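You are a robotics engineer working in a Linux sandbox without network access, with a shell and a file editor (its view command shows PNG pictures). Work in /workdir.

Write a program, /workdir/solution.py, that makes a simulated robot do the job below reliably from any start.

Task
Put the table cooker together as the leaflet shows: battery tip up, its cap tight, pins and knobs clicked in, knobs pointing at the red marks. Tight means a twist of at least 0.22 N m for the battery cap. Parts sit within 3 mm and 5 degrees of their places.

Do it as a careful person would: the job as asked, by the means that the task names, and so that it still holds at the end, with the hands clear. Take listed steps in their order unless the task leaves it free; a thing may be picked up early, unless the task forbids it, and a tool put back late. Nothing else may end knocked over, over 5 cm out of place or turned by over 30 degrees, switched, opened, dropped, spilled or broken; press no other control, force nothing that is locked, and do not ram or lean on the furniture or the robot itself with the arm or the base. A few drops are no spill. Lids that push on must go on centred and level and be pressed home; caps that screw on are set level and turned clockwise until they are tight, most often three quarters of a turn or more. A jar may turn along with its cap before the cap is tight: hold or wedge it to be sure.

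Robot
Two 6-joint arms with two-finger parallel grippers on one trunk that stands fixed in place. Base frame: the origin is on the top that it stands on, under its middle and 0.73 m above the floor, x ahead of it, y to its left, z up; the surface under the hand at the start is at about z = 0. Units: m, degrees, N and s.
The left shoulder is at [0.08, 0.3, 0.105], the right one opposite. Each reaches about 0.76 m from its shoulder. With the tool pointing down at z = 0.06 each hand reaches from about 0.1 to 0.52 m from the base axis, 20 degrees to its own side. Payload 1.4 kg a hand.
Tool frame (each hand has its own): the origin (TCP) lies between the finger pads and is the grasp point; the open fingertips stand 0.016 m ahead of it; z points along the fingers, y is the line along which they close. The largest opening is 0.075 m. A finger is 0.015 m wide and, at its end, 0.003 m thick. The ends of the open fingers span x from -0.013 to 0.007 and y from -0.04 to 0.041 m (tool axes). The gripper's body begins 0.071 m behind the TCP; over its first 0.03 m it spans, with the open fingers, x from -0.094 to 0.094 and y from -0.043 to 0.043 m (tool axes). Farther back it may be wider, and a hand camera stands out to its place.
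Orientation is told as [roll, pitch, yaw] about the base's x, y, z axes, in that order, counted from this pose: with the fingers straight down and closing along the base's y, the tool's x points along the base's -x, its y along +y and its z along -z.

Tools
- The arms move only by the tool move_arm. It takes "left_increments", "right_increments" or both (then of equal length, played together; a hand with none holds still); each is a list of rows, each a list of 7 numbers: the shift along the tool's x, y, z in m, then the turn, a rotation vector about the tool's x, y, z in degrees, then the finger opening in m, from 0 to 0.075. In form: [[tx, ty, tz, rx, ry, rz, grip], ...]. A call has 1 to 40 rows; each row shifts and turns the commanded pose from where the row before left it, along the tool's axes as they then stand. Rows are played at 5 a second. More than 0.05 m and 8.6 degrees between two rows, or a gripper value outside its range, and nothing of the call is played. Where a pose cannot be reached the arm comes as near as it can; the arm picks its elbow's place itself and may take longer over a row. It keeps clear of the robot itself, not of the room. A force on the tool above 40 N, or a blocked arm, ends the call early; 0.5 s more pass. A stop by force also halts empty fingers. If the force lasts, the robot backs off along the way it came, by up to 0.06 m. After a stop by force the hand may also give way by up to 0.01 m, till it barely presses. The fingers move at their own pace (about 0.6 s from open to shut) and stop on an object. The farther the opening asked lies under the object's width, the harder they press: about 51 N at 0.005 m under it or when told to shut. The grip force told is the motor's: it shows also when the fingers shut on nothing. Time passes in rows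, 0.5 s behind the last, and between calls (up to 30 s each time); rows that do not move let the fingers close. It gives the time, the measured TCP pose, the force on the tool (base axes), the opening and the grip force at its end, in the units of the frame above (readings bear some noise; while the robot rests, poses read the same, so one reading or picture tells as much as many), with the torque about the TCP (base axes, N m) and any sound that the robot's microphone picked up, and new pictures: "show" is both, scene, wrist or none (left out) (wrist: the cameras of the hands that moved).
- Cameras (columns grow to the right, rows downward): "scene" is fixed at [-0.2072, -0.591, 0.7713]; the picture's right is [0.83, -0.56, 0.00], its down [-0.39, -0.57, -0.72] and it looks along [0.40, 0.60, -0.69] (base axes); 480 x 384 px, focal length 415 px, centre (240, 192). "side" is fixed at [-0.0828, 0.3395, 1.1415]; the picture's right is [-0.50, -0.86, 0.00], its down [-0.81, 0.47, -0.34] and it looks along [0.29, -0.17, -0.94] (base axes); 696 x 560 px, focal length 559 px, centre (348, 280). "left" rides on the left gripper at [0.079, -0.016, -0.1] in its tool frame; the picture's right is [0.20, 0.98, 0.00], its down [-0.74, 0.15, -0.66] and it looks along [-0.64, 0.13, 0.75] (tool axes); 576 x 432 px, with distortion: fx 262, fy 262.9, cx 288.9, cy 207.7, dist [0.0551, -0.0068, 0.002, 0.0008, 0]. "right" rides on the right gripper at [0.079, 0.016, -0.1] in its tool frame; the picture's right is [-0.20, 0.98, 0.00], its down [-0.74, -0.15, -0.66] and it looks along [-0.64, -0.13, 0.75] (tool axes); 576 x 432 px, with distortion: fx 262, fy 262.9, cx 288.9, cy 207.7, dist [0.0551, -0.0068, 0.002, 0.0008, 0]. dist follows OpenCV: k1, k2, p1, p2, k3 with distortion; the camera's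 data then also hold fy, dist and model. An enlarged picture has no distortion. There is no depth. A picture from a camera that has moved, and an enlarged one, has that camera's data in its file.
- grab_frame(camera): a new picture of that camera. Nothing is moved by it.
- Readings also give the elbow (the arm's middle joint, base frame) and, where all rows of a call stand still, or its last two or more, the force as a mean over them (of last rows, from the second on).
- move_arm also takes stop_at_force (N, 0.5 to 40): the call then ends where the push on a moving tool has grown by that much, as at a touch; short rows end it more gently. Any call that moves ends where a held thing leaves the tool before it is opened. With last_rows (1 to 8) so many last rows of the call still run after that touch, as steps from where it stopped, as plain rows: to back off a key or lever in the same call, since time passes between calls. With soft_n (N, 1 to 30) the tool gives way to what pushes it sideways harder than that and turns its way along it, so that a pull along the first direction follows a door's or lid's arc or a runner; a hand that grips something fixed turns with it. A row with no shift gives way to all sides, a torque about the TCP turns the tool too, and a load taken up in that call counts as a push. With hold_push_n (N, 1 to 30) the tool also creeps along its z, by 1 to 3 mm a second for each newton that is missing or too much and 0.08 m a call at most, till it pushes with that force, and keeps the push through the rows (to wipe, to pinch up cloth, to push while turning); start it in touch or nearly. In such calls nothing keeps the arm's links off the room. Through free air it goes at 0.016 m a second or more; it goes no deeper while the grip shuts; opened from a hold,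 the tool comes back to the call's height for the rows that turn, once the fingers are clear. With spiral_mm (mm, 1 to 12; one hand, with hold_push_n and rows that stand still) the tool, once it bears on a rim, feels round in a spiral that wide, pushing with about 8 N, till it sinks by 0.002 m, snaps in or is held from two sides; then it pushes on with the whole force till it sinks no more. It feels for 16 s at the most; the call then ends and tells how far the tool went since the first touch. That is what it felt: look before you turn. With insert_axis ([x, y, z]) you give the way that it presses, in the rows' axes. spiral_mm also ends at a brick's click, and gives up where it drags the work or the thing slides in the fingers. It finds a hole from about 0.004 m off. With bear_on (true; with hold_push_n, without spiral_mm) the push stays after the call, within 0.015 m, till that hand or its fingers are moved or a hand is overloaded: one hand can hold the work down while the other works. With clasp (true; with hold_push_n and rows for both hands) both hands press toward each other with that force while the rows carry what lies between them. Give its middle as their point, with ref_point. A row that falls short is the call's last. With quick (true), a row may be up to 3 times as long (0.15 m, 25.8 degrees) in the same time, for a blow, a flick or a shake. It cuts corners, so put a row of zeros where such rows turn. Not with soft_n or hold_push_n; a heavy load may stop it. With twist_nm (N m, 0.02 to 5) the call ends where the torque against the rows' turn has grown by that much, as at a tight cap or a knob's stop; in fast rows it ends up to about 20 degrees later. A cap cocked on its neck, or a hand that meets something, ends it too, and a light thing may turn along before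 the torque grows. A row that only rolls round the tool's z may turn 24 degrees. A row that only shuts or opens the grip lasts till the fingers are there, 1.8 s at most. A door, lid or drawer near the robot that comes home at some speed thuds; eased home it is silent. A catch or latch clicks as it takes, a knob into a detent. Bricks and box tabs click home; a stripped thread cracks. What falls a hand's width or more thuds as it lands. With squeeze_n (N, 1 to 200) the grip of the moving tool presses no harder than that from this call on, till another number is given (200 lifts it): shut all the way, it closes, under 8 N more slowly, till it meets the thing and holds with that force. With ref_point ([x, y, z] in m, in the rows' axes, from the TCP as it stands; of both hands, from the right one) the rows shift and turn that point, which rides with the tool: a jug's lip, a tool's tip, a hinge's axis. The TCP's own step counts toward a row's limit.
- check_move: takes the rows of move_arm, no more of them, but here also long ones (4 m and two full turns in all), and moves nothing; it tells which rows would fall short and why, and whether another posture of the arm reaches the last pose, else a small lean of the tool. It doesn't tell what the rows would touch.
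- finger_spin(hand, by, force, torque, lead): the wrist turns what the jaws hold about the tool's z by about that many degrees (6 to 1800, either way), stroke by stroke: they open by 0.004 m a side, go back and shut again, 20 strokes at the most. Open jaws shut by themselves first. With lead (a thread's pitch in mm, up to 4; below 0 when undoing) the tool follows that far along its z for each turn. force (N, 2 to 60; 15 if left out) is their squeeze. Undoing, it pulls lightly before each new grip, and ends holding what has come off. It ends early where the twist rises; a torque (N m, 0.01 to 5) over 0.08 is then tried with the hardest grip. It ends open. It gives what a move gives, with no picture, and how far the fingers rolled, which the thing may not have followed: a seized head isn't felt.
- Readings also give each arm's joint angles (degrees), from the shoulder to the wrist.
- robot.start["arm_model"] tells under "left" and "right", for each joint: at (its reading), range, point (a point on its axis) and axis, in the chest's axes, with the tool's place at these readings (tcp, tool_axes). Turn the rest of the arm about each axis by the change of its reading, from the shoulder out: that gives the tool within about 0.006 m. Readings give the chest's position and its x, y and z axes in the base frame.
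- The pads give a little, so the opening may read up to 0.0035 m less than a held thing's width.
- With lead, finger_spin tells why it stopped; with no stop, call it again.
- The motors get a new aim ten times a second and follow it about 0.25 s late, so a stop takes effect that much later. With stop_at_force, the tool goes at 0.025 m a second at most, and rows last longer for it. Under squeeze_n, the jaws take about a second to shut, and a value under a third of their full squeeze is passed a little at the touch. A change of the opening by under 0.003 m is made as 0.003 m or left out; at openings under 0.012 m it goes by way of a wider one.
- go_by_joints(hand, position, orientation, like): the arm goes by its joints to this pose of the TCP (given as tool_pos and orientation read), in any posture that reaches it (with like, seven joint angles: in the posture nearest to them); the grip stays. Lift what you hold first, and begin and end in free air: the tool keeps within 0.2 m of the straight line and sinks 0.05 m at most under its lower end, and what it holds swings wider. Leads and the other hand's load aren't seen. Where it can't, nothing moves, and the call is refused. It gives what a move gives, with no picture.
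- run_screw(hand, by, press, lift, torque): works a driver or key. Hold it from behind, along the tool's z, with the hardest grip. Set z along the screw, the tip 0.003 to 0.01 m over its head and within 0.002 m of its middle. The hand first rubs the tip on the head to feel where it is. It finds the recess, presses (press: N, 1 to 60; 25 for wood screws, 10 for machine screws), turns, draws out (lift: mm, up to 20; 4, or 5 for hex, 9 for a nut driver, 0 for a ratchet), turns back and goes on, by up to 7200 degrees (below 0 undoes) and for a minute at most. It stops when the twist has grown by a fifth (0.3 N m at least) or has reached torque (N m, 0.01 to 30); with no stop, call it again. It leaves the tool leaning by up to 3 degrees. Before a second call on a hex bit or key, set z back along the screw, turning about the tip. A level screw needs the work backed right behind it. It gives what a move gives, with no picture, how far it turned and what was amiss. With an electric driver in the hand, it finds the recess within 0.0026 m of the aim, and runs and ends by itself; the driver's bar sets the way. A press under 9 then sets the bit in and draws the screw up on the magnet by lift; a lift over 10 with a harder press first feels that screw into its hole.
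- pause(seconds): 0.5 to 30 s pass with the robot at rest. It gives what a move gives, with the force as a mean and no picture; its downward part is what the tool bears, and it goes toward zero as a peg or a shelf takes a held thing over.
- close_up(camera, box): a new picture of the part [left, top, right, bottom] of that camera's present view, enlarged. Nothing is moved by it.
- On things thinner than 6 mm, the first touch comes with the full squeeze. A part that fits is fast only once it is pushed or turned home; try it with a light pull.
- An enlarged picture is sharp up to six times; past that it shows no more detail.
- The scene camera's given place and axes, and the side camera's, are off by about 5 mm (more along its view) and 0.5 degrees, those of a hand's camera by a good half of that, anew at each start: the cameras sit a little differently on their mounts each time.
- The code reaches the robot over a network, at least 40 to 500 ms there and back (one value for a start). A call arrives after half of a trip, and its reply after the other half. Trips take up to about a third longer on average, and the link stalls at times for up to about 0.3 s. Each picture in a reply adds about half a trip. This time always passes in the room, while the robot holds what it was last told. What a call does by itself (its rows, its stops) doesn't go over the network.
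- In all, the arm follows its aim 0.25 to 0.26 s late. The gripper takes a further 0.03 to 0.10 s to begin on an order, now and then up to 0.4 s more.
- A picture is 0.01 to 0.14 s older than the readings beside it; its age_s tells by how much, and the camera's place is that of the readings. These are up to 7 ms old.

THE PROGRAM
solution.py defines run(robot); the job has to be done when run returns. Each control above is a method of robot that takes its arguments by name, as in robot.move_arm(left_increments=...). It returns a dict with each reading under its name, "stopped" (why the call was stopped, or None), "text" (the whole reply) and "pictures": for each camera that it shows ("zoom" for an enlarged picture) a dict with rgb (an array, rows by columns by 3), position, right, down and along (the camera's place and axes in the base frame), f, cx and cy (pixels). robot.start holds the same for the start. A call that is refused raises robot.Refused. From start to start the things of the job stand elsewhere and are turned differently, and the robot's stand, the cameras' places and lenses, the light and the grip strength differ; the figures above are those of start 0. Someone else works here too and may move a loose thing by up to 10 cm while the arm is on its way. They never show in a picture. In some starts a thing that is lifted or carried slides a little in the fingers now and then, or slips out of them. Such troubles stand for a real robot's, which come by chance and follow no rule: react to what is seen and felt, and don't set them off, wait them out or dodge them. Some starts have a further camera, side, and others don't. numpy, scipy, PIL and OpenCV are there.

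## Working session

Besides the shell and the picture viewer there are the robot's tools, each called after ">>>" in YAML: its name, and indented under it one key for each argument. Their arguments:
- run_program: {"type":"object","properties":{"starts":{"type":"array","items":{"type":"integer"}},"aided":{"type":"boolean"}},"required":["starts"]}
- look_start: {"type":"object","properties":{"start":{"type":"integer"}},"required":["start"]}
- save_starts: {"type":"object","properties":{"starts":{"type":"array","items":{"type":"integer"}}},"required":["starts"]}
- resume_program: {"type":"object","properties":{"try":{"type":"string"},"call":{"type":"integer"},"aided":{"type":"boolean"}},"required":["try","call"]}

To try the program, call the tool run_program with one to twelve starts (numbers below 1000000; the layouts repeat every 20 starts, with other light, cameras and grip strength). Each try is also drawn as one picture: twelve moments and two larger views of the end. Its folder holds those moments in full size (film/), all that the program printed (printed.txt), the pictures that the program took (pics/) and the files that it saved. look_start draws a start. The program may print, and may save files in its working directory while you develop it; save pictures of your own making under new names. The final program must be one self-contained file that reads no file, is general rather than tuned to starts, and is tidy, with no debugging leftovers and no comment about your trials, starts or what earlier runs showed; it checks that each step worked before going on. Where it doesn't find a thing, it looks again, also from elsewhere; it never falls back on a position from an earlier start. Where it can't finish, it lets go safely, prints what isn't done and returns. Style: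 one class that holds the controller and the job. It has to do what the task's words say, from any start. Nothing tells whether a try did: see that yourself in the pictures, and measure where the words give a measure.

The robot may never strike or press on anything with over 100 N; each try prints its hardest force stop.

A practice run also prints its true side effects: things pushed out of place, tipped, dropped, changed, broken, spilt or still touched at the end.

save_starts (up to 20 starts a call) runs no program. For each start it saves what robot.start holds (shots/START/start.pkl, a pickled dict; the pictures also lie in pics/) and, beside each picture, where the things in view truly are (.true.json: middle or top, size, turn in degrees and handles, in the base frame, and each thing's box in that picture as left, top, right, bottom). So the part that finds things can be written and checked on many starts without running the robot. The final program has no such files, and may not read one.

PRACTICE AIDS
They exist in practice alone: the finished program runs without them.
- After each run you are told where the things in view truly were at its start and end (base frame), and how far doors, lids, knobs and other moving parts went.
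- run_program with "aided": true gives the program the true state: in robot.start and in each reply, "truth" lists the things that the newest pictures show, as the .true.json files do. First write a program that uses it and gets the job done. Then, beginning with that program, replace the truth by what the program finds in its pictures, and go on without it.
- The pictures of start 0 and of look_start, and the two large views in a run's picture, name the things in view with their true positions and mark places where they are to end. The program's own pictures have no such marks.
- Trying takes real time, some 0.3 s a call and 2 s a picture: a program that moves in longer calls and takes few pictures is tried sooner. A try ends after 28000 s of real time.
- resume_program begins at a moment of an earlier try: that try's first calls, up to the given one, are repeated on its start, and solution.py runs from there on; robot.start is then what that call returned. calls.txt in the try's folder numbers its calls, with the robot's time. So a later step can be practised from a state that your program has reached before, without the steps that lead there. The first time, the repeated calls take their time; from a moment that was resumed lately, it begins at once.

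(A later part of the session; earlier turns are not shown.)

```bash
cd /workdir/dev; cat kin.py ex.py geo.py
```

```text
import numpy as np, cv2
from scipy.spatial.transform import Rotation as Rot
DOWN=np.diag([-1.,1.,-1.])
BASE={'left':np.array([.06,.3,.105]),'right':np.array([.06,-.3,.105])}
UPPER,FORE,WRIST,BEND=.264,.2522,.074,np.radians(13.76)
W_TOOL=np.array([-.044,0,-.1663])
LO=np.radians([-173,-88,2,-88,-88,-118]);HI=np.radians([148,118,175,88,88,118])
def rot(v): return Rot.from_rotvec(v).as_matrix()
def rotvec(R): return Rot.from_matrix(R).as_rotvec()
def pose(R=None,p=(0,0,0)):
    p=np.asarray(p,float)
    R=np.eye(3) if R is None else np.asarray(R)
    T=np.zeros(np.broadcast_shapes(R.shape[:-2],p.shape[:-1])+(4,4));T[...,:3,:3]=R;T[...,:3,3]=p;T[...,3,3]=1
    return T
def inv(T): return np.linalg.inv(T)
def apply(T,P): return np.asarray(P)@T[:3,:3].T+T[:3,3]
def axis_rot(k,a):
    a=np.asarray(a,float);R=np.zeros(a.shape+(3,3));i,j=(k+1)%3,(k+2)%3
    R[...,k,k]=1;R[...,i,i]=R[...,j,j]=np.cos(a);R[...,j,i]=np.sin(a);R[...,i,j]=-np.sin(a)
    return R
def rx(a):return axis_rot(0,a)
def ry(a):return axis_rot(1,a)
def rz(a):return axis_rot(2,a)
def joints(r,h):
    a=np.array(r[h+'_joint angles'],float)[[0,1,3,4,5,6]];a[4]-=90
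    if h=='left': a[[0,4,5]]*=-1
    return np.radians(a)
def links(h,q):
    """frames: turret, upper arm, forearm, wrist link, wrist head, tool"""
    q=np.asarray(q,float);Z=rz(q[...,0])
    R1=Z@ry(q[...,1]-np.pi/2);p1=BASE[h]+.02*Z[...,0]
    R2=Z@ry(q[...,1]+q[...,2]-np.pi/2-BEND);p2=p1+UPPER*R1[...,0]
    R3=Z@ry(q[...,1]+q[...,2]+q[...,3]-np.pi);p3=p2+FORE*R2[...,0]
    R4=R3@rx(-q[...,4]);p4=p3-WRIST*R3[...,2]
    R5=R4@rz(-q[...,5])@DOWN;p5=p4-R5@W_TOOL
    return [pose(Z,BASE[h]),pose(R1,p1),pose(R2,p2),pose(R3,p3),pose(R4,p4),pose(R5,p5)]
def fk(h,q): return links(h,q)[-1]
def ik(h,T):
    R=T[...,:3,:3];W=T[...,:3,3]+R@W_TOOL-BASE[h]
    q0=np.arctan2(W[...,1],W[...,0]);Z=rz(q0)
    M=np.swapaxes(Z,-1,-2)@R@DOWN
    e=np.arctan2(M[...,0,2],M[...,2,2]);q4=np.arcsin(np.clip(M[...,1,2],-1,1))
    q5=-np.arctan2(M[...,1,0],M[...,1,1])
    r=np.hypot(W[...,0],W[...,1])-.02+WRIST*np.sin(e);z=W[...,2]+WRIST*np.cos(e)
    c=(r*r+z*z-UPPER**2-FORE**2)/(2*UPPER*FORE);b=np.arccos(np.clip(c,-1,1))
    q1=np.pi/2-np.arctan2(z,r)-np.arctan2(FORE*np.sin(b),UPPER+FORE*np.cos(b));q2=b+BEND
    q=np.stack([q0,q1,q2,e+np.pi-q1-q2,q4,q5],-1)
    margin=np.minimum(np.minimum(q-LO,HI-q).min(-1),np.where(abs(c)<1,b-.15,-1))
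    return q,margin
def read_pose(r,h):
    return pose(Rot.from_euler('xyz',r[h+'_orientation'],degrees=True).as_matrix()@DOWN,r[h+'_tool_pos'])
def cam_pose(p):
    R=np.c_[p['right'],p['down'],p['along']];u,_,v=np.linalg.svd(R)
    return pose(u@v,p['position'])
def project(p,X):
    """X in camera frame"""
    x,y=X[...,0]/X[...,2],X[...,1]/X[...,2]
    if p.get('dist') is not None:
        k1,k2,p1,p2,k3=p['dist'];r=x*x+y*y;g=1+r*(k1+r*(k2+r*k3))
        x,y=x*g+2*p1*x*y+p2*(r+2*x*x),y*g+p1*(r+2*y*y)+2*p2*x*y
    return np.stack([p['cx']+p['f']*x,p['cy']+p.get('fy',p['f'])*y],-1)
def unproject(p,uv):
    uv=np.asarray(uv,float);t=(uv-[p['cx'],p['cy']])/[p['f'],p.get('fy',p['f'])];X=np.concatenate([t,np.ones(t.shape[:-1]+(1,))],-1)
    if p.get('dist') is not None:
        for _ in range(8): X[...,:2]+=(uv-project(p,X))/p['f']*.9
    return X
def down(x,y,z,yaw=0,lean=0,side=0):
    return pose(rz(np.radians(yaw))@ry(-np.radians(lean))@rx(np.radians(side))@DOWN,[x,y,z])
import pickle
from kin import *
class Ex:
    def __init__(s,robot):
        s.robot=robot;s.r=robot.start;s.cmd={h:read_pose(s.r,h) for h in BASE};s.grip={h:.075 for h in BASE};s.log=[]
    def T(s,h): return read_pose(s.r,h)
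    def q(s,h): return joints(s.r,h)
    def call(s,name,**k):
        r=getattr(s.robot,name)(**k)
        if 'left_tool_pos' in r: s.r=r
        return r
    def play(s,h,Ts,grip=None,**k):
        if grip is not None: s.grip[h]=grip
        rows=[];A=s.cmd[h]
        for T in Ts:
            D=inv(A)@T;rows.append([*D[:3,3],*np.degrees(rotvec(D[:3,:3])),s.grip[h]]);A=T
        for i in range(0,len(rows),40):
            r=s.call('move_arm',**{h+'_increments':[[float(x) for x in w] for w in rows[i:i+40]]},**k)
            if r['stopped']:
                print('STOP',r['stopped']);s.cmd[h]=s.T(h);return r
        s.cmd[h]=A;return r
    def line(s,h,T,step=.03,**k):
        A=s.cmd[h];w=rotvec(T[:3,:3]@A[:3,:3].T);d=T[:3,3]-A[:3,3]
        n=int(max(np.linalg.norm(d)/step,np.degrees(np.linalg.norm(w))/8))+1
        return s.play(h,[pose(rot(w*i/n)@A[:3,:3],A[:3,3]+d*i/n) for i in range(1,n+1)],**k)
    def goq(s,h,q,**k):
        q0,_=ik(h,s.cmd[h]);n=1
        while True:
            Ts=fk(h,q0+(q-q0)*np.linspace(0,1,n+1)[:,None]);D=inv(Ts[:-1])@Ts[1:]
            if np.linalg.norm(D[:,:3,3],axis=1).max()<.04 and np.linalg.norm(rotvec(D[:,:3,:3]),axis=1).max()<.14: break
            n+=1
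        return s.play(h,Ts[1:],**k)
    def go(s,h,T,**k):
        q,m=ik(h,T)
        if m<0: print('unreachable',T[:3,3],np.degrees(q).round(0));return None
        return s.goq(h,q,**k)
    def keep(s,tag,h,p):
        s.log.append(dict(tag=tag,h=h,pic=p,r={k:v for k,v in s.r.items() if k not in('pictures',)},cmd={a:b.copy() for a,b in s.cmd.items()}))
    def shot(s,cam,tag=''):
        p=s.call('grab_frame',camera=cam)['pictures'][cam];s.keep(tag,cam,p);s.last=getattr(s,'last',{});s.last[cam]=p;return p
    def zoom(s,cam,box,tag=''):
        p=s.call('close_up',camera=cam,box=[int(b) for b in box])['pictures']['zoom'];p['box']=box;s.keep(tag,cam,p);return p
    def zoom_at(s,cam,X,rad,tag='',C=None):
        p=s.robot.start['pictures'][cam]
        if C is None:
            C=cam_pose(p)
            if cam in BASE: C=s.T(cam)@inv(read_pose(s.robot.start,cam))@C
        Y=apply(inv(C),X);u,v=project(p,Y);H,W=p['rgb'].shape[:2]
        hh=min(max(rad*p['f']/Y[2],H/12),H/2);hw=hh*W/H
        u=np.clip(u,hw,W-hw);v=np.clip(v,hh,H-hh)
        return s.zoom(cam,[u-hw,v-hh,u+hw,v+hh],tag)
    def save(s,name='log.pkl'): pickle.dump(s.log,open(name,'wb'))
from kin import *
from scipy.spatial import ConvexHull,cKDTree
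MM=1e-3
def turned(profile,at=(0,0),smooth=()):
    """Solid of revolution; profile in mm, (radius, height) counter-clockwise; smooth: vertices that show only as outline."""
    P=np.array(profile,float)*MM
    return dict(profile=P,at=np.array([*at,0.])*MM,sharp=[i not in smooth for i in range(len(P))])
def block(points,sharp=True):
    P=np.array(points,float)*MM;hull=ConvexHull(P);E=[]
    for i,(tri,nb) in enumerate(zip(hull.simplices,hull.neighbors)):
        for k in range(3):
            a,b=hull.equations[i,:3],hull.equations[nb[k],:3]
            if nb[k]>i and a@b<.9999: E.append([P[tri[k-1]],P[tri[k-2]],a,b])
    return dict(planes=np.unique(hull.equations.round(7),axis=0),edges=np.array(E),sharp=sharp,points=P)
def mark(points):
    P=np.array(points,float)*MM;up=np.tile([0,0,1.],(len(P),1))
    return dict(edges=np.stack([P,np.roll(P,1,0),up,up],1),sharp=None)
def outline(solids,eye,step):
    """points, tangents on the edges that may show from eye"""
    Ps,Ts,Is=[],[],[]
    for k,s in enumerate(solids):
        if 'profile' in s:
            V=s['profile'];c=eye-s['at'];D=np.roll(V,-1,0)-V;L=np.linalg.norm(D,axis=1);N=np.c_[D[:,1],-D[:,0]]/np.maximum(L,1e-9)[:,None]
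            for i,(r,z) in enumerate(V):
                if r>0:
                    n=max(int(2*np.pi*r/step),12);a=np.arange(n)*2*np.pi/n;U=np.c_[np.cos(a),np.sin(a),0*a]
                    f0,f1=[m[0]*(U@c-r)+m[1]*(c[2]-z)>0 for m in (N[i-1],N[i])]
                    U=U[(f0|f1) if s['sharp'][i] else (f0^f1)]
                    Ps.append(s['at']+U*r+[0,0,z]);Ts.append(U[:,[1,0,2]]*[-1,1,0]);Is.append(np.full(len(U),k*100+i))
                if abs(D[i,1])>1.2*MM and r+V[(i+1)%len(V),0]>0:
                    g=(r-N[i,1]*(c[2]-z)/N[i,0])/np.hypot(*c[:2])
                    if abs(g)<1:
                        n=int(L[i]/step)+1;t=(np.arange(n)+.5)/n
                        for a in np.arctan2(c[1],c[0])+np.array([1,-1])*np.arccos(g):
                            B=np.array([[np.cos(a),np.sin(a),0],[0,0,1]])
                            Ps.append(s['at']+(V[i]+t[:,None]*D[i])@B);Ts.append(np.tile(D[i]@B/L[i],(n,1)));Is.append(np.full(n,k*100+50+i))
        else:
            E=s['edges'];f0,f1=[((eye-E[:,0])*E[:,j]).sum(1)>0 for j in (2,3)]
            crease=s['sharp'] is None or s['sharp'] and (E[:,2]*E[:,3]).sum(1)<.9
            for i in np.flatnonzero((f0^f1)|(f0&crease)):
                a,b=E[i,:2];L=np.linalg.norm(b-a);n=int(L/step+.5)
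                Ps.append(a+((np.arange(n)+.5)/max(n,1))[:,None]*(b-a));Ts.append(np.tile((b-a)/L,(n,1)));Is.append(np.full(n,k*100+i%100))
    return np.vstack(Ps),np.vstack(Ts),np.concatenate(Is)
def cast(solids,O,D,near=0.,far=1.):
    """first hit of rays O+t D in (near, far): t and index of the solid"""
    D=np.asarray(D);O=np.broadcast_to(O,D.shape);best=np.full(len(D),np.inf);who=np.full(len(D),-1)
    near=np.broadcast_to(near,len(D))[:,None]
    with np.errstate(all='ignore'):
      for k,s in enumerate(solids):
        if 'profile' in s:
            V=s['profile'];d=np.roll(V,-1,0)-V;o=O-s['at'];flat=abs(d[:,1])<1e-7
            A=(D[:,:2]**2).sum(1)[:,None];B=(o[:,:2]*D[:,:2]).sum(1)[:,None];C=(o[:,:2]**2).sum(1)[:,None];oz,dz=o[:,2:],D[:,2:]
            t=(V[flat,1]-oz)/dz;u=(np.sqrt(A*t*t+2*B*t+C)-V[flat,0])/d[flat,0];hits=[np.where((u>=0)&(u<=1),t,np.inf)]
            v,e=V[~flat],d[~flat];m=e[:,0]/e[:,1];r0=v[:,0]+m*(oz-v[:,1]);r1=m*dz
            a,b,c=A-r1*r1,B-r0*r1,C-r0*r0;root=np.sqrt(b*b-a*c)
            for t in ((-b-root)/a,(-b+root)/a):
                u=(oz+t*dz-v[:,1])/e[:,1];hits.append(np.where((u>=0)&(u<=1)&(root>1e-7),t,np.inf))
            t=np.hstack(hits);t=np.where((t>near)&(t<far),t,np.inf).min(1)
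        elif 'planes' in s:
            n=D@s['planes'][:,:3].T;t=-(O@s['planes'][:,:3].T+s['planes'][:,3])/n
            t0=np.maximum(np.where(n<0,t,-np.inf).max(1),near[:,0]);t1=np.where(n>=0,t,np.inf).min(1)
            t=np.where((t0<t1-1e-5)&(t0<far),t0,np.inf)
        else: continue
        who[t<best]=k;best=np.minimum(best,t)
    return best,who
def visible(solids,P,eye):
    D=eye-P;return np.isinf(cast(solids,P,D,.25*MM/np.linalg.norm(D,axis=1))[0])
def nudge(T,d): return T@pose(rot(d[3:]),d[:3])
def offset(A,B):
    D=inv(A)@B;return np.concatenate([D[...,:3,3],rotvec(D[...,:3,:3])],-1)
def edges_in(pic,solids,T,others=(),px=5,margin=4):
    """T: object in camera frame. others: (solids, pose in camera frame)."""
    eye=inv(T)[:3,3];step=px*max(np.linalg.norm(eye-solids[0].get('at',0)),.05)/pic['f']
    P,t,I=outline(solids,eye,step);X=apply(T,P);uv=project(pic,X);H,W=pic['rgb'].shape[:2]
    k=(X[:,2]>.02)&(uv>margin).all(1)&(uv<[W-margin,H-margin]).all(1)&(np.hypot(X[:,0],X[:,1])<1.6*X[:,2])
    P,t,I=P[k],t[k],I[k];k=visible(solids,P,eye)
    for S,U in others:
        U=inv(U);k&=visible(S,apply(U@T,P),U[:3,3])
    return P[k],t[k],I[k]
def linear(pic,T,P,t):
    X=apply(T,P);uv=project(pic,X);e=1e-5
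    G=np.stack([(project(pic,X+e*T[:3,k])-uv)/e for k in range(3)],-1)
    d=np.einsum('nij,nj->ni',G,t);n=np.c_[-d[:,1],d[:,0]]/np.linalg.norm(d,axis=1)[:,None]
    g=np.einsum('ni,nij->nj',n,G)
    return uv,n,np.c_[g,np.cross(P,g)]
def tones(pic):
    if 'tones' not in pic: pic['tones']=np.log(pic['rgb'].astype(np.float32)+20)
    return pic['tones']
def profiles(pic,uv,n,reach,blur):
    """edge strength along the normals"""
    d=np.arange(-reach-3,reach+4,dtype=np.float32);out=0
    img=tones(pic) if blur<.3 else pic.setdefault(('blur',blur),cv2.GaussianBlur(tones(pic),(0,0),blur))
    for a in (-1.5,0,1.5):
        Q=((uv+a*n[:,::-1]*[1,-1])[:,None]+d[:,None]*n[:,None]).astype(np.float32)-.5
        out=out+cv2.remap(img,Q[...,0],Q[...,1],cv2.INTER_LINEAR,borderMode=cv2.BORDER_REPLICATE)/3
    return d[1:-1],np.linalg.norm(out[:,2:]-out[:,:-2],axis=2)/2
def peaks(d,S):
    a,b,c=S[:,:-2],S[:,1:-1],S[:,2:];top=(b>a)&(b>=c)
    return d[1:-1]+np.where(top,.5*(a-c)/np.minimum(a-2*b+c,-1e-9),0),np.where(top,b*b/(b*b+.025**2),0)
def rivals(uv,n,I,px):
    """offsets along each normal of the other model edges that run alongside"""
    j=cKDTree(uv).query(uv,min(16,len(uv)))[1];D=uv[j]-uv[:,None];o=(D*n[:,None]).sum(2)
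    along=abs(D[...,0]*n[:,None,1]-D[...,1]*n[:,None,0])
    ok=(I[j]!=I[:,None])&(abs((n[j]*n[:,None]).sum(2))>.9)&(along<.6*px)
    o=np.where(ok,o,1e3);return np.take_along_axis(o,np.argsort(abs(o),1)[:,:3],1)
def fit(pic,solids,T,sigma,others=(),widths=(8,5,3,2,1.2,.8),prior=None,px=5):
    prior=T if prior is None else prior;L0=np.diag(1/np.asarray(sigma)**2)
    for w in widths:
        P,t,I=edges_in(pic,solids,T,others,px)
        if len(P)<12: return None
        uv,n,J=linear(pic,T,P,t);pos,st=peaks(*profiles(pic,uv,n,int(3*w+2),.7 if w<3 else 1.2))
        j=np.argsort(-st*np.exp(-.12*(pos/w)**2),1)[:,:4];pos,st=np.take_along_axis(pos,j,1),np.take_along_axis(st,j,1)
        o=rivals(uv,n,I,px);d=np.zeros(6);d0=offset(prior,T)
        for _ in range(8):
            e=pos-(J@d)[:,None];own=np.exp(-.5*(e/w)**2)
            k=st*own/(own+np.exp(-.5*((e[...,None]-o[:,None])/w)**2).sum(2)+.3)
            c=k.sum(1)+1e-12;m=(k*pos).sum(1)/c;c=np.minimum(c,.8)
            H=(J.T*c)@J/(w*w*2);d=np.linalg.solve(H+L0,(J.T*c)@m/(w*w*2)-L0@d0)
        T=nudge(T,d)
    return dict(T=T,H=H,score=(st*own).max(1).mean(),P=P,t=t,I=I,res=m-J@d,c=c,J=J,m=m,n=len(P))
def slide(pic,solids,T,reach,others=(),cell=3,best=1):
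    """coarse search over picture shifts; returns poses"""
    P,t,I=edges_in(pic,solids,T,others,px=2*cell,margin=-reach//2)
    if len(P)<12: return []
    uv,n,J=linear(pic,T,P,t);img=cv2.resize(cv2.GaussianBlur(tones(pic),(0,0),cell*.6),None,fx=1/cell,fy=1/cell,interpolation=cv2.INTER_AREA)
    gx,gy=cv2.Sobel(img,-1,1,0)/8,cv2.Sobel(img,-1,0,1)/8;m=(gx*gx+gy*gy).sum(2)+.02**2
    R=int(reach/cell)+1;pad=2*R+2;F=[np.pad(x/m,pad) for x in ((gx*gx-gy*gy).sum(2),2*(gx*gy).sum(2),(gx*gx+gy*gy).sum(2))]
    S=np.zeros((2*R+1,2*R+1),np.float32)
    for (u,v),(a,b) in zip((uv/cell).astype(int)+pad,n):
        w=np.s_[v-R:v+R+1,u-R:u+R+1];S+=F[0][w]*(a*a-b*b)+F[1][w]*(2*a*b)+.3*F[2][w]
    S/=len(P);top=(S==cv2.dilate(S,np.ones((5,5))));out=[]
    c=apply(T,P.mean(0));a=unproject(pic,project(pic,c))
    for v,u in sorted(np.argwhere(top),key=lambda i:-S[tuple(i)])[:best]:
        b=unproject(pic,project(pic,c)+cell*np.array([u-R,v-R]));out.append((S[v,u],a,b))
    return out
def swing(a,b):
    w=np.cross(a,b)/np.linalg.norm(a)/np.linalg.norm(b);return pose(rot(w))
def draw(pic,solids,T,others=(),scale=2,im=None,col=(0,255,0),px=6):
    if im is None: im=cv2.resize(pic['rgb'],None,fx=scale,fy=scale,interpolation=cv2.INTER_CUBIC)
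    P,t,I=edges_in(pic,solids,T,others,px=px)
    for u,v in project(pic,apply(T,P))*scale-.5: cv2.circle(im,(int(u*16),int(v*16)),10,col,-1,cv2.LINE_AA,4)
    return im
```

```bash
cd /workdir/dev; cat m_cooker.py m_parts.py f4.py show.py cal2.py shape.py; cat ../solution.py
```

```text
from shape import *
th=dict(top=56,x0=-100,x1=100,y0=-177,y1=93,rc=14,bev=1.5,pr=46,ph=5,pc=1.55,sr=6.8,sh=30.8,sc=1.2,cx=-26,cy=26,wx=-26,wy=-26,kr=6.95,ki=3.05,kh=15,kc=.8,kci=.85,nx=66.1,ny=-137,nr=19.45,ni=17.1,nh=9.2,nc=.45,tx=-4,ty=-137,gx=-62,gy=-137,br=11,bh=4,bc=1,ar=3.9,ah=21.9,ac=.8,m0=23.1,m1=29.1,mw=4.8)
def cooker(t):
    g=type('t',(),t);z=g.top
    S=[turned(tube(0,g.pr,z,z+g.ph,g.pc)),turned(tube(0,g.sr,z+g.ph,z+g.sh,g.sc))]
    S+=[turned(tube(g.ki,g.kr,z+g.ph,z+g.kh,g.kc,g.kci),at) for at in((g.cx,g.cy),(g.wx,g.wy))]
    S+=[turned(tube(g.ni,g.nr,z,z+g.nh,g.nc),(g.nx,g.ny))]
    for x,y in((g.tx,g.ty),(g.gx,g.gy)):
        S+=[turned(tube(0,g.br,z,z+g.bh,g.bc),(x,y)),turned(tube(0,g.ar,z+g.bh,z+g.ah,g.ac),(x,y)),mark([(x+g.m0,y,z),(x+g.m1,y-g.mw,z),(x+g.m1,y+g.mw,z)])]
    b=g.bev
    S+=[block(rrect(g.x0,g.x1,g.y0,g.y1,g.rc,z-b)+rrect(g.x0+b,g.x1-b,g.y0+b,g.y1-b,g.rc-b,z)+rrect(g.x0,g.x1,g.y0,g.y1,g.rc,8))]
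    return S
from shape import *
import pickle
def G(t): return type('t',(),t)
def box(x0,x1,y0,y1,z0,z1): return [(x,y,z) for x in(x0,x1) for y in(y0,y1) for z in(z0,z1)]
def cbox(x0,x1,y0,y1,z0,z1,c):
    return box(x0+c,x1-c,y0+c,y1-c,z0,z1)+box(x0+c,x1-c,y0,y1,z0+c,z1-c)+box(x0,x1,y0+c,y1-c,z0+c,z1-c)
def spin(P,a): return (np.array(P)@rz(a).T).tolist()
M={}
def cap(t):
    g=G(t);return [turned(tube(0,g.r,0,g.h,g.c))]
M['cap']=cap,dict(r=22.5,h=17,c=1)
def knob(t):
    g=G(t);return [turned(tube(0,g.r,0,g.h,g.c)),turned(tube(0,g.r2,g.h,g.h2,g.c2,cb=g.c2)),block(cbox(-g.l,g.l,-g.w,g.w,g.h2-2,g.h3,g.c3)),mark([(g.s0,-g.sw,g.h3),(g.s1,-g.sw,g.h3),(g.s1,g.sw,g.h3),(g.s0,g.sw,g.h3)])]
M['knob']=knob,dict(r=15,h=12,c=.8,r2=14.8,h2=15,c2=.7,l=14,w=4.5,h3=27,c3=.8,s0=2,s1=12.5,sw=1.2)
def collar(t):
    g=G(t);return [turned(tube(g.ri,g.r,0,g.h,g.c),smooth=(2,3))]
M['collar']=collar,dict(r=22,ri=11.5,h=8,c=1.5)
def battery(t):
    g=G(t);return [turned([(0,0),(g.r,0),(g.r,g.b),(g.r,g.h-g.c),(g.r-g.c,g.h),(g.n,g.h),(g.n,g.top),(0,g.top)],smooth=(3,))]
M['battery']=battery,dict(r=16.5,b=42,h=60,c=.5,n=4.5,top=61.3)
def ccover(t):
    g=G(t);return [turned([(0,0),(g.p,0),(g.p,g.z),(g.r,g.z),(g.r,g.h-g.c),(g.r-g.c,g.h),(0,g.h)])]
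M['ccover']=ccover,dict(r=14.5,p=7,z=7,h=14,c=1.5)
def rcover(t):
    g=G(t);return [turned(tube(g.ri,g.r,g.z,g.h,g.c,g.ci)),turned(tube(g.pi,g.p,0,g.z))]
M['rcover']=rcover,dict(r=29.5,ri=16,z=6,h=12,c=1.5,ci=1.2,p=19.5,pi=16)
def ring(t):
    g=G(t);return [turned(tube(g.ri,g.r,0,g.h,g.c))]
M['ring']=ring,dict(r=28.5,ri=20,h=12,c=1)
def head(t):
    g=G(t);return [turned([(g.b,0),(g.r,0),(g.r,g.z-g.c),(g.r-g.c,g.z),(g.s,g.z),(g.s,g.h-g.c2),(g.s-g.c2,g.h),(g.si,g.h),(g.si,g.z2),(g.b,g.z2)])]
M['head']=head,dict(r=28,b=7.3,z=16,c=1.2,s=19.5,h=20,c2=.6,si=16.5,z2=16)
def crown(t):
    g=G(t);return [turned(tube(g.ri,g.r,0,g.h,g.c))]
M['crown']=crown,dict(r=13,ri=7.3,h=22,c=1)
def pan(t):
    g=G(t);return [turned([(g.ri,0),(g.r0,0),(g.r0,g.z),(g.r,g.h),(g.r-g.w2,g.h),(g.r0-g.w,g.z2),(g.r0-g.w,g.f),(g.ri,g.f)])]
M['pan']=pan,dict(ri=46.8,r0=73.5,z=9,z2=9,r=79.5,h=18,w=1.5,w2=1.2,f=1.5)
def guard(t):
    g=G(t);S=[turned(tube(g.ri,g.r,0,g.h))]
    for k in range(4):
        a=k*np.pi/2
        S+=[block(spin(box(g.x0,g.ri+.5,-g.w,g.w,0,g.hs),a)),mark(spin([(g.a0,-g.aw,g.hs),(g.a1,-g.aw,g.hs),(g.a1,g.aw,g.hs),(g.a0,g.aw,g.hs)],a))]
    return S
M['guard']=guard,dict(r=70.5,ri=67.5,h=22,x0=51,w=6.5,hs=21,a0=54,a1=66,aw=3.3)
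def pin(t):
    g=G(t);return [turned([(0,0),(g.s-g.cs,0),(g.s,g.cs),(g.s,g.z0),(g.r-g.c,g.z0),(g.r,g.z0+g.c),(g.r,g.z1-g.c),(g.r-g.c,g.z1),(g.t,g.z1),(g.t,g.h),(0,g.h)])]
M['pin']=pin,dict(s=2.8,cs=.5,z0=9,r=5.5,c=.7,z1=28,t=1,h=35)
LOG={k:pickle.load(open(f'/workdir/runs/{v}/log.pkl','rb')) for k,v in dict(a='007_start2',b='004_start3',c='004_start2').items()}
def gam(a,g=.6): return (255*(a/255.)**g).astype(np.uint8)
def start(pic,S,uv=None,R=np.eye(3),mid=(0,0,0),z=0,scales=(.8,.87,.93,1,1.07,1.15,1.25),yaws=(0,),reach=60,tilt=.06):
    C=cam_pose(pic);H,W=pic['rgb'].shape[:2];uv=(W/2,H/2) if uv is None else np.array(uv)*[W,H]
    d=C[:3,:3]@unproject(pic,uv);mid=np.array(mid)*MM;t=(z*MM+(R@mid)[2]-C[2,3])/d[2];best=None;cands=[]
    for y in yaws:
      for s in scales:
        Ry=rz(np.radians(y))@R;T=inv(C)@pose(Ry,C[:3,3]+d*t*s-Ry@mid)
        cands+=[(sc,swing(a,b)@T) for sc,a,b in slide(pic,S,T,reach,cell=4)]
    for sc,T in sorted(cands,key=lambda c:-c[0])[:5]:
        f=fit(pic,S,T,[.01]*3+[tilt]*3,widths=(10,8,5,4,3,2,1.5))
        if f and(best is None or f['score']>best['score']): best=f
    return dict(pic=pic,T=best['T'],sigma=[.01]*3+[.05]*3,score=best['score'])
def show(views,S,name='/tmp/a.png',cols=3,scale=1.1):
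    from show import sheet
    sheet([draw({**v['pic'],'rgb':gam(v['pic']['rgb'])},S,v['T'],scale=scale,px=9) for v in views],name,cols)
def ring(t):
    g=G(t);return [turned(tube(g.ri,g.r,0,g.h,g.c,g.ci,g.cb,g.cb))]
M['ring']=ring,dict(r=28.5,ri=20.4,h=12,c=.8,ci=.8,cb=.8)
def head(t):
    g=G(t);return [turned([(g.b,0),(g.r-g.cb,0),(g.r,g.cb),(g.r,g.z-g.c),(g.r-g.c,g.z),(g.s,g.z),(g.s,g.h-g.c2),(g.s-g.c2,g.h),(g.si+g.c3,g.h),(g.si,g.h-g.c3),(g.si,g.z2),(g.b+g.ci,g.z2),(g.b,g.z2-g.ci)])]
M['head']=head,dict(r=28,b=7.4,z=16,c=1,s=20,h=20,c2=.6,c3=.6,si=17,z2=16,ci=1,cb=1)
def crown(t):
    g=G(t);return [turned(tube(g.ri,g.r,0,g.h,g.c,g.ci,g.cb))]
M['crown']=crown,dict(r=13,ri=7.3,h=22,c=.9,ci=.9,cb=.9)
def near(pic,S,uv,dist,R=np.eye(3),mid=(0,0,0),yaws=(0,),tilt=.06):
    C=cam_pose(pic);H,W=pic['rgb'].shape[:2];d=C[:3,:3]@unproject(pic,np.array(uv)*[W,H]);d/=np.linalg.norm(d);mid=np.array(mid)*MM;best=None
    for y in yaws:
      for s in (.9,.95,1,1.05,1.1):
        Ry=rz(np.radians(y))@R;T=inv(C)@pose(Ry,C[:3,3]+d*dist*s-Ry@mid)
        for sc,a,b in slide(pic,S,T,24,cell=4):
            f=fit(pic,S,swing(a,b)@T,[.01]*3+[tilt]*3,widths=(10,8,5,4,3,2,1.5))
            if f and(best is None or f['score']>best['score']): best=f
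    return dict(pic=pic,T=best['T'],sigma=[.01]*3+[.05]*3,score=best['score'])
def dist(pic,size,frac):
    return pic['f']*size*MM/(frac*pic['rgb'].shape[1])*1.03
from m_parts import *;from show import *
np.set_printoptions(precision=2,suppress=True,linewidth=200)
th=dict(z0=16,f0=6.5,b0=-5.5,t0=2.3,z1=-6,f1=6.5,b1=-26,i1=.5,t1=6.5,z2=-52,f2=6.5,b2=-78,i2=2,t2=21,j1=.5,j2=2)
def fingers(t,o):
    g=G(t);L=[[(g.f0,0,g.z0),(g.f0,g.t0,g.z0),(g.b0,0,g.z0),(g.b0,g.t0,g.z0)],[(g.f1,g.i1,g.z1),(g.f1,g.t1,g.z1),(g.b1,g.j1,g.z1),(g.b1,g.t1*.8,g.z1)],[(g.f2,g.i2,g.z2),(g.f2,g.t2,g.z2),(g.b2,g.j2,g.z2),(g.b2,g.t2*.8,g.z2)]]
    S=[]
    for s in(1,-1):
        for k in(0,1):
            b=block((np.array(L[k]+L[k+1])+[0,o/2,0])*[1,s,1],sharp=False);E=b['edges'];z=E[:,:2,2]*1e3
            b['edges']=E[(abs(z[:,0]-z[:,1])>1)|(z[:,0]>g.z0-1)];S.append(b)
    return S
V=[]
def add(p,r,h):
    T=inv(cam_pose(p))@read_pose(r,h);o=round(r[h+'_opening']*1e3,0);S=fingers(th,o)
    T1=T
    for sc,a,b in slide(p,S,T,int(.03*p['f']),cell=2): T1=swing(a,b)@T
    V.append(dict(pic=p,T=T1,prior=T,sigma=[.003]*3+[.005]*3,key=o,h=h))
for l in pickle.load(open('../runs/006_start13/log.pkl','rb')):
    if l['tag']=='own': add(l['pic'],l['r'],l['h'])
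for s in range(20):
    r=pickle.load(open(f'../shots/{s}/start.pkl','rb'))
    for h in BASE: add(r['pictures'][h],r,h)
free=[k for k in th if k not in('z0',)]
th=shape_fit(fingers,th,V,free,widths=(5,4,3,3,2,2,2,1.5,1.5,1.2,1,1,1),sig=1.5,verbose=False)
O=np.array([offset(v['prior'],v['T'])*[1e3,1e3,1e3,57,57,57] for v in V]);print(O[:16]);print(O[16:].mean(0),O[16:].std(0));print(np.array([v['fit']['score'] for v in V]))
sheet([draw({**v['pic'],'rgb':gam(v['pic']['rgb'])},fingers(th,v['key']),v['T'],scale=1.1,px=7) for v in [V[i] for i in(1,3,5,7,9,13,16,17,18)]],'/tmp/a.png',3)
import cv2,numpy as np
def sheet(ims,name='/tmp/a.png',cols=3,size=None):
    ims=[cv2.resize(i,size,interpolation=cv2.INTER_AREA if size[0]<i.shape[1] else cv2.INTER_CUBIC) if size else i for i in ims]
    H=max(i.shape[0] for i in ims);W=max(i.shape[1] for i in ims)
    ims=[np.pad(i,((0,H-i.shape[0]),(0,W-i.shape[1]),(0,0))) for i in ims]
    while len(ims)%cols: ims.append(np.zeros_like(ims[0]))
    cv2.imwrite(name,np.vstack([np.hstack(ims[j:j+cols]) for j in range(0,len(ims),cols)])[:,:,::-1])
from kin import *
def rectify(pic,T,o,a,b,ra,rb,s=4,grid=10,gamma=.6):
    """T: frame in camera; plane o + u a + v b (mm); u to the right, v upward"""
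    u=np.arange(ra[0]*s,ra[1]*s)/s;v=np.arange(rb[1]*s,rb[0]*s,-1)/s;U,V=np.meshgrid(u,v)
    X=(np.array(o)+U[...,None]*a+V[...,None]*b)*1e-3;uv=project(pic,apply(T,X)).astype(np.float32)-.5
    im=cv2.remap((255*(pic['rgb']/255.)**gamma).astype(np.uint8),uv[...,0],uv[...,1],cv2.INTER_CUBIC);ov=im.copy()
    for x in range(int(np.ceil(ra[0]/grid))*grid,ra[1],grid):
        c=int((x-ra[0])*s);cv2.line(ov,(c,0),(c,9999),(255,0,0) if x==0 else(0,255,255),1);cv2.putText(im,str(x),(c+1,12),0,.35,(255,0,0))
    for y in range(int(np.ceil(rb[0]/grid))*grid,rb[1],grid):
        c=int((rb[1]-y)*s);cv2.line(ov,(0,c),(9999,c),(255,0,0) if y==0 else(0,255,255),1);cv2.putText(im,str(y),(1,c-1),0,.35,(255,0,0))
    return cv2.addWeighted(im,.7,ov,.3,0)
from m_cooker import *;import pickle
from scipy.optimize import least_squares
np.set_printoptions(precision=2,suppress=True,linewidth=170)
V=pickle.load(open('V16.pkl','rb'));h='left'
Tm=np.array([read_pose(v['l']['r'],h) for v in V]);Cm=np.array([cam_pose(v['pic']) for v in V])
Ms=inv(Tm)@Cm;M=nudge(Ms[0],offset(Ms[0],Ms).mean(0));print('mount scatter',offset(M,Ms).std(0)*[1e3,1e3,1e3,57,57,57])
q=ik(h,Cm@inv(M))[0];qc=ik(h,np.array([v['l']['cmd'][h] for v in V]))[0];sg=np.clip((qc-q)/np.radians([.2,.4,.5,.7,.8,1]),-1,1)
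Ct=inv(np.array([v['T'] for v in V]))
def torque(q):
    L=links(h,q);com=[(L[1]@[.13,0,0,1],1.0),(L[2]@[.12,0,0,1],1.),(L[3]@[0,0,-.04,1],.45),(L[4]@[0,0,-.02,1],.4),(L[5]@[-.04,0,-.09,1],.8)]
    ax=[L[0][:,:3,2],L[1][:,:3,1],L[2][:,:3,1],L[3][:,:3,1],-L[4][:,:3,0],L[5][:,:3,2]];pt=[l[:,:3,3] for l in L[:5]]+[L[4][:,:3,3]]
    return np.array([sum((np.cross(c[:,:3]-pt[j],[0,0,-9.8*m])*ax[j]).sum(1) for k,(c,m) in enumerate(com) if k+1>=j) for j in range(6)]).T
tau=torque(q)
def run(use):
    def model(x):
        W=pose(rz(x[3]),x[:3]);dq=x[10:16]+x[16:22]*tau+x[22:28]*sg+x[28:34]*np.tanh(tau/.1)
        return W,fk(h,q+dq)@nudge(M,x[4:10]),dq
    x0=np.zeros(34);x0[:4]=[.361,.382,0,np.radians(1)]
    sd=np.r_[.001,.001,.001,.01,[.003]*3,[.005]*3,[.05]*6,[.02 if 'c' in use else 1e-7]*6,[.02 if 'b' in use else 1e-7]*6,[.02 if 'g' in use else 1e-7]*6]
    def res(y):
        W,C,_=model(x0+y*sd);return np.r_[(offset(C,W@Ct)/([.0004]*3+[.002]*3)).ravel(),y]
    r=least_squares(res,np.zeros(34),loss='soft_l1');x=x0+r.x*sd;W,C,dq=model(x);E=offset(C,W@Ct)
    print(use,'rms',E.std(0)*[1e3,1e3,1e3,57,57,57],'W',x[:3]*1e3,np.degrees(x[3]),'M',x[4:10]*[1e3,1e3,1e3,57,57,57]);print('  off',np.degrees(x[10:16]),'comp',np.degrees(x[16:22]),'back',np.degrees(x[22:28]),'g',np.degrees(x[28:34]))
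    return np.degrees(ik(h,W@Ct@inv(nudge(M,x[4:10])))[0]-q)
for u in ('','c','b','cb','cg','cbg'): d=run(u)
print(np.c_[d,sg,tau[:,1:]])
from geo import *
from scipy.spatial import cKDTree
def shape_fit(make,th,views,free,widths=(4,3,2,1.5,1.2,1,1),sig=1.,verbose=True,px=4):
    """views: dict(pic,T,sigma,prior,others)"""
    th=dict(th);th0=dict(th)
    for w in widths:
        cache={}
        A=np.eye(len(free))/sig**2;b=-np.array([th[k]-th0[k] for k in free])/sig**2;sc=[]
        for v in views:
            key=v.get("key")
            if key not in cache: cache[key]=[make(t) if key is None else make(t,key) for t in [th]+[{**th,k:th[k]+1e-4} for k in free]]
            S,*Sp=cache[key]
            f=fit(v["pic"],S,v['T'],v['sigma'],v.get('others',()),widths=(w,),prior=v.get('prior'),px=px)
            if f is None: continue
            T0=v['T'];v['T']=f['T'];v['fit']=f;sc.append(f['score'])
            eye=inv(T0)[:3,3];step=px*max(np.linalg.norm(eye-S[0].get('at',0)),.05)/v['pic']['f']
            G=[]
            for Sk in Sp:
                Q=outline(Sk,eye,step)[0];dist,j=cKDTree(Q).query(f['P']);dP=(Q[j]-f['P'])/1e-4;dP[dist>2e-6]=0
                G.append((f['J'][:,:3]*dP).sum(1))
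            G=np.array(G).T;c=f['c']/(2*w*w);J=f['J']
            Hpp=(J.T*c)@J+np.diag(1/np.asarray(v['sigma'])**2);Hps=(J.T*c)@G
            A+=(G.T*c)@G-Hps.T@np.linalg.solve(Hpp,Hps);b+=(G.T*c)@f['res']
        d=np.linalg.solve(A,b)*1.3
        for k,x in zip(free,d): th[k]+=x
        if verbose: print(w,'score',np.round(np.mean(sc),3),np.round(np.min(sc),3),'step',np.abs(d).max().round(3))
    sd=np.sqrt(np.diag(np.linalg.inv(A)))
    print(', '.join(f'{k}={th[k]:.2f}' for k in th));print('sd',dict(zip(free,sd.round(2).tolist())))
    return th
def tube(r0,r1,z0,z1,co=0,ci=0,cb=0,cbi=0):
    """profile: outer chamfer top co, inner top ci, outer bottom cb, inner bottom cbi"""
    P=[(r0,z0+cbi),(r0+cbi,z0)] if cbi else [(r0,z0)]
    P+=[(r1-cb,z0),(r1,z0+cb)] if cb else [(r1,z0)]
    P+=[(r1,z1-co),(r1-co,z1)] if co else [(r1,z1)]
    P+=[(r0+ci,z1),(r0,z1-ci)] if ci else [(r0,z1)]
    return P
def rrect(x0,x1,y0,y1,r,z,n=5):
    return [(x+r*np.cos(a),y+r*np.sin(a),z) for k,(x,y) in enumerate(((x1-r,y1-r),(x0+r,y1-r),(x0+r,y0+r),(x1-r,y0+r))) for a in np.linspace(k,k+1,n)*np.pi/2]
import sys,pickle,time
sys.path.insert(0,'/workdir/dev')
from ex import *
np.set_printoptions(precision=2,suppress=True,linewidth=200)
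W=np.radians([.35,1.1,1,.9,.8,.7])
def run(robot):
    c=Ex(robot);rng=np.random.default_rng(0);S=np.array([1,1,-1,1,1,1])
    alt=lambda a,b,n:np.linspace(a,b,n)*np.resize([1,-1],n)
    V={'b':np.linspace(2,.7,16)*np.resize([1,1,-1,-1],16),'b12':np.linspace(1.8,.9,12)*np.resize([1,1,-1,-1],12),'e12':alt(3.3,1.4,12),'e8':alt(3.2,1.8,8),'e16':alt(3.2,1.2,16)}
    for h,sg in(('left',1),('right',-1)):
      qq=lambda:ik(h,c.T(h))[0];c.grip[h]=0
      for T in(down(.38,.2*sg,.14,30),down(.22,.22*sg,.15,-70*sg)):
        c.go(h,T);q0=ik(h,T)[0];L=[]
        for s in(1,-1,1,-1):
            qc=q0+s*np.radians(2.5)*S;c.goq(h,qc);c.play(h,[c.cmd[h]]*3);L.append(np.degrees(qc-qq())*S)
        L=np.array(L);w=(L[::2].mean(0)-L[1::2].mean(0))/2;print(h,'WIDTH',w,'bias',L.mean(0)*S)
        for name,v in V.items():
            E=[]
            for k in range(5):
                Tg=pose(T[:3,:3],T[:3,3]+rng.uniform(-.003,.003,3));qg=ik(h,Tg)[0]
                c.play(h,fk(h,np.array([qg+W*S*a for a in [v[0]/3,*v,0]])))
                e=np.r_[(c.T(h)-Tg)[:3,3]*1e3,np.degrees(qq()-qg)];E.append(e)
            print(h,name,'MEAN',np.mean(E,0),'SD',np.std(E,0,ddof=1))
```

View /workdir/start0/pics/000_side.png

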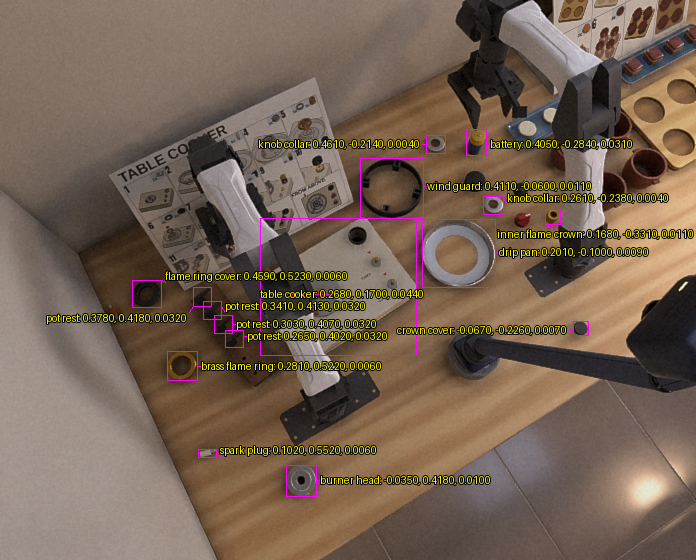

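```bash
cd /workdir; cat shots/0/pics/000_side.true.json | head -c 5000; ls shots/0/pics; ls runs/003_start16 runs/004_start3 runs/004_start3/pics | head -60
```

```text
{"time_s": 0.0, "things": [{"name": "table cooker", "centre": [0.268, 0.17, 0.044], "size": [0.27, 0.222, 0.087], "yaw": -87.0, "tilt": 0, "foot_top_z": [0.0, 0.087], "box": [260, 218, 416, 355]}, {"name": "drip pan", "centre": [0.201, -0.1, 0.009], "size": [0.159, 0.159, 0.018], "yaw": -94.0, "tilt": 0, "foot_top_z": [0.0, 0.018], "box": [422, 219, 495, 287]}, {"name": "burner head", "centre": [-0.035, 0.418, 0.01], "size": [0.056, 0.056, 0.02], "yaw": 75.0, "tilt": 0, "foot_top_z": [0.0, 0.02], "box": [286, 465, 316, 496]}, {"name": "inner flame crown", "centre": [0.168, -0.331, 0.011], "size": [0.026, 0.026, 0.022], "yaw": -174.0, "tilt": 0, "foot_top_z": [0.0, 0.022], "box": [545, 209, 560, 224]}, {"name": "brass flame ring", "centre": [0.281, 0.522, 0.006], "size": [0.058, 0.057, 0.012], "yaw": 103.0, "tilt": 0, "foot_top_z": [0.0, 0.012], "box": [167, 351, 197, 380]}, {"name": "flame ring cover", "centre": [0.459, 0.523, 0.006], "size": [0.059, 0.058, 0.012], "yaw": 173.0, "tilt": 0, "foot_top_z": [0.0, 0.012], "box": [132, 280, 161, 307]}, {"name": "crown cover", "centre": [-0.067, -0.226, 0.007], "size": [0.029, 0.029, 0.014], "yaw": 153.0, "tilt": 0, "foot_top_z": [0.0, 0.014], "box": [573, 321, 588, 335]}, {"name": "wind guard", "centre": [0.411, -0.06, 0.011], "size": [0.141, 0.141, 0.022], "yaw": -89.0, "tilt": 0, "foot_top_z": [0.0, 0.022], "box": [360, 158, 423, 218]}, {"name": "pot rest", "centre": [0.378, 0.418, 0.032], "size": [0.04, 0.006, 0.056], "yaw": -82.0, "tilt": 0, "foot_top_z": [0.004, 0.06], "box": [193, 287, 211, 306]}, {"name": "pot rest", "centre": [0.341, 0.413, 0.032], "size":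 [0.04, 0.006, 0.056], "yaw": -82.0, "tilt": 0, "foot_top_z": [0.004, 0.06], "box": [203, 301, 221, 319]}, {"name": "pot rest", "centre": [0.303, 0.407, 0.032], "size": [0.04, 0.006, 0.056], "yaw": -82.0, "tilt": 0, "foot_top_z": [0.004, 0.06], "box": [214, 315, 232, 333]}, {"name": "pot rest", "centre": [0.265, 0.402, 0.032], "size": [0.04, 0.006, 0.056], "yaw": -82.0, "tilt": 0, "foot_top_z": [0.004, 0.06], "box": [225, 330, 243, 347]}, {"name": "battery", "centre": [0.405, -0.284, 0.031], "size": [0.033, 0.033, 0.061], "yaw": -100.0, "tilt": 0, "foot_top_z": [0.0, 0.061], "box": [466, 129, 486, 155]}, {"name": "knob collar", "centre": [0.261, -0.238, 0.004], "size": [0.044, 0.044, 0.008], "yaw": -21.0, "tilt": 0, "foot_top_z": [0.0, 0.008], "box": [483, 196, 503, 214]}, {"name": "knob collar", "centre": [0.461, -0.214, 0.004], "size": [0.044, 0.044, 0.008], "yaw": -124.0, "tilt": 0, "foot_top_z": [0.0, 0.008], "box": [426, 135, 445, 153]}, {"name": "spark plug", "centre": [0.102, 0.552, 0.006], "size": [0.011, 0.011, 0.035], "yaw": -106.0, "tilt": 90, "foot_top_z": [0.0, 0.011], "box": [198, 449, 216, 457]}]}000_left.json
000_left.png
000_left.true.json
000_right.json
000_right.png
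000_right.true.json
000_scene.json
000_scene.png
000_scene.true.json
000_side.json
000_side.png
000_side.true.json
runs/003_start16:
calls.txt
film
film.png
log.pkl
pics
printed.txt
solution.py

runs/004_start3:
calls.txt
film
film.png
log.pkl
pics
printed.txt
solution.py

runs/004_start3/pics:
000_left.json
000_left.png
000_right.json
000_right.png
000_scene.json
000_scene.png
000_side.json
000_side.png
004_zoom.json
004_zoom.png
008_zoom.json
008_zoom.png
011_zoom.json
011_zoom.png
014_zoom.json
014_zoom.png
018_zoom.json
018_zoom.png
021_zoom.json
021_zoom.png
025_zoom.json
025_zoom.png
028_zoom.json
028_zoom.png
032_zoom.json
032_zoom.png
035_zoom.json
035_zoom.png
038_zoom.json
038_zoom.png
042_zoom.json
042_zoom.png
045_zoom.json
045_zoom.png
049_zoom.json
049_zoom.png
052_zoom.json
052_zoom.png
056_zoom.json
056_zoom.png
062_zoom.json
```

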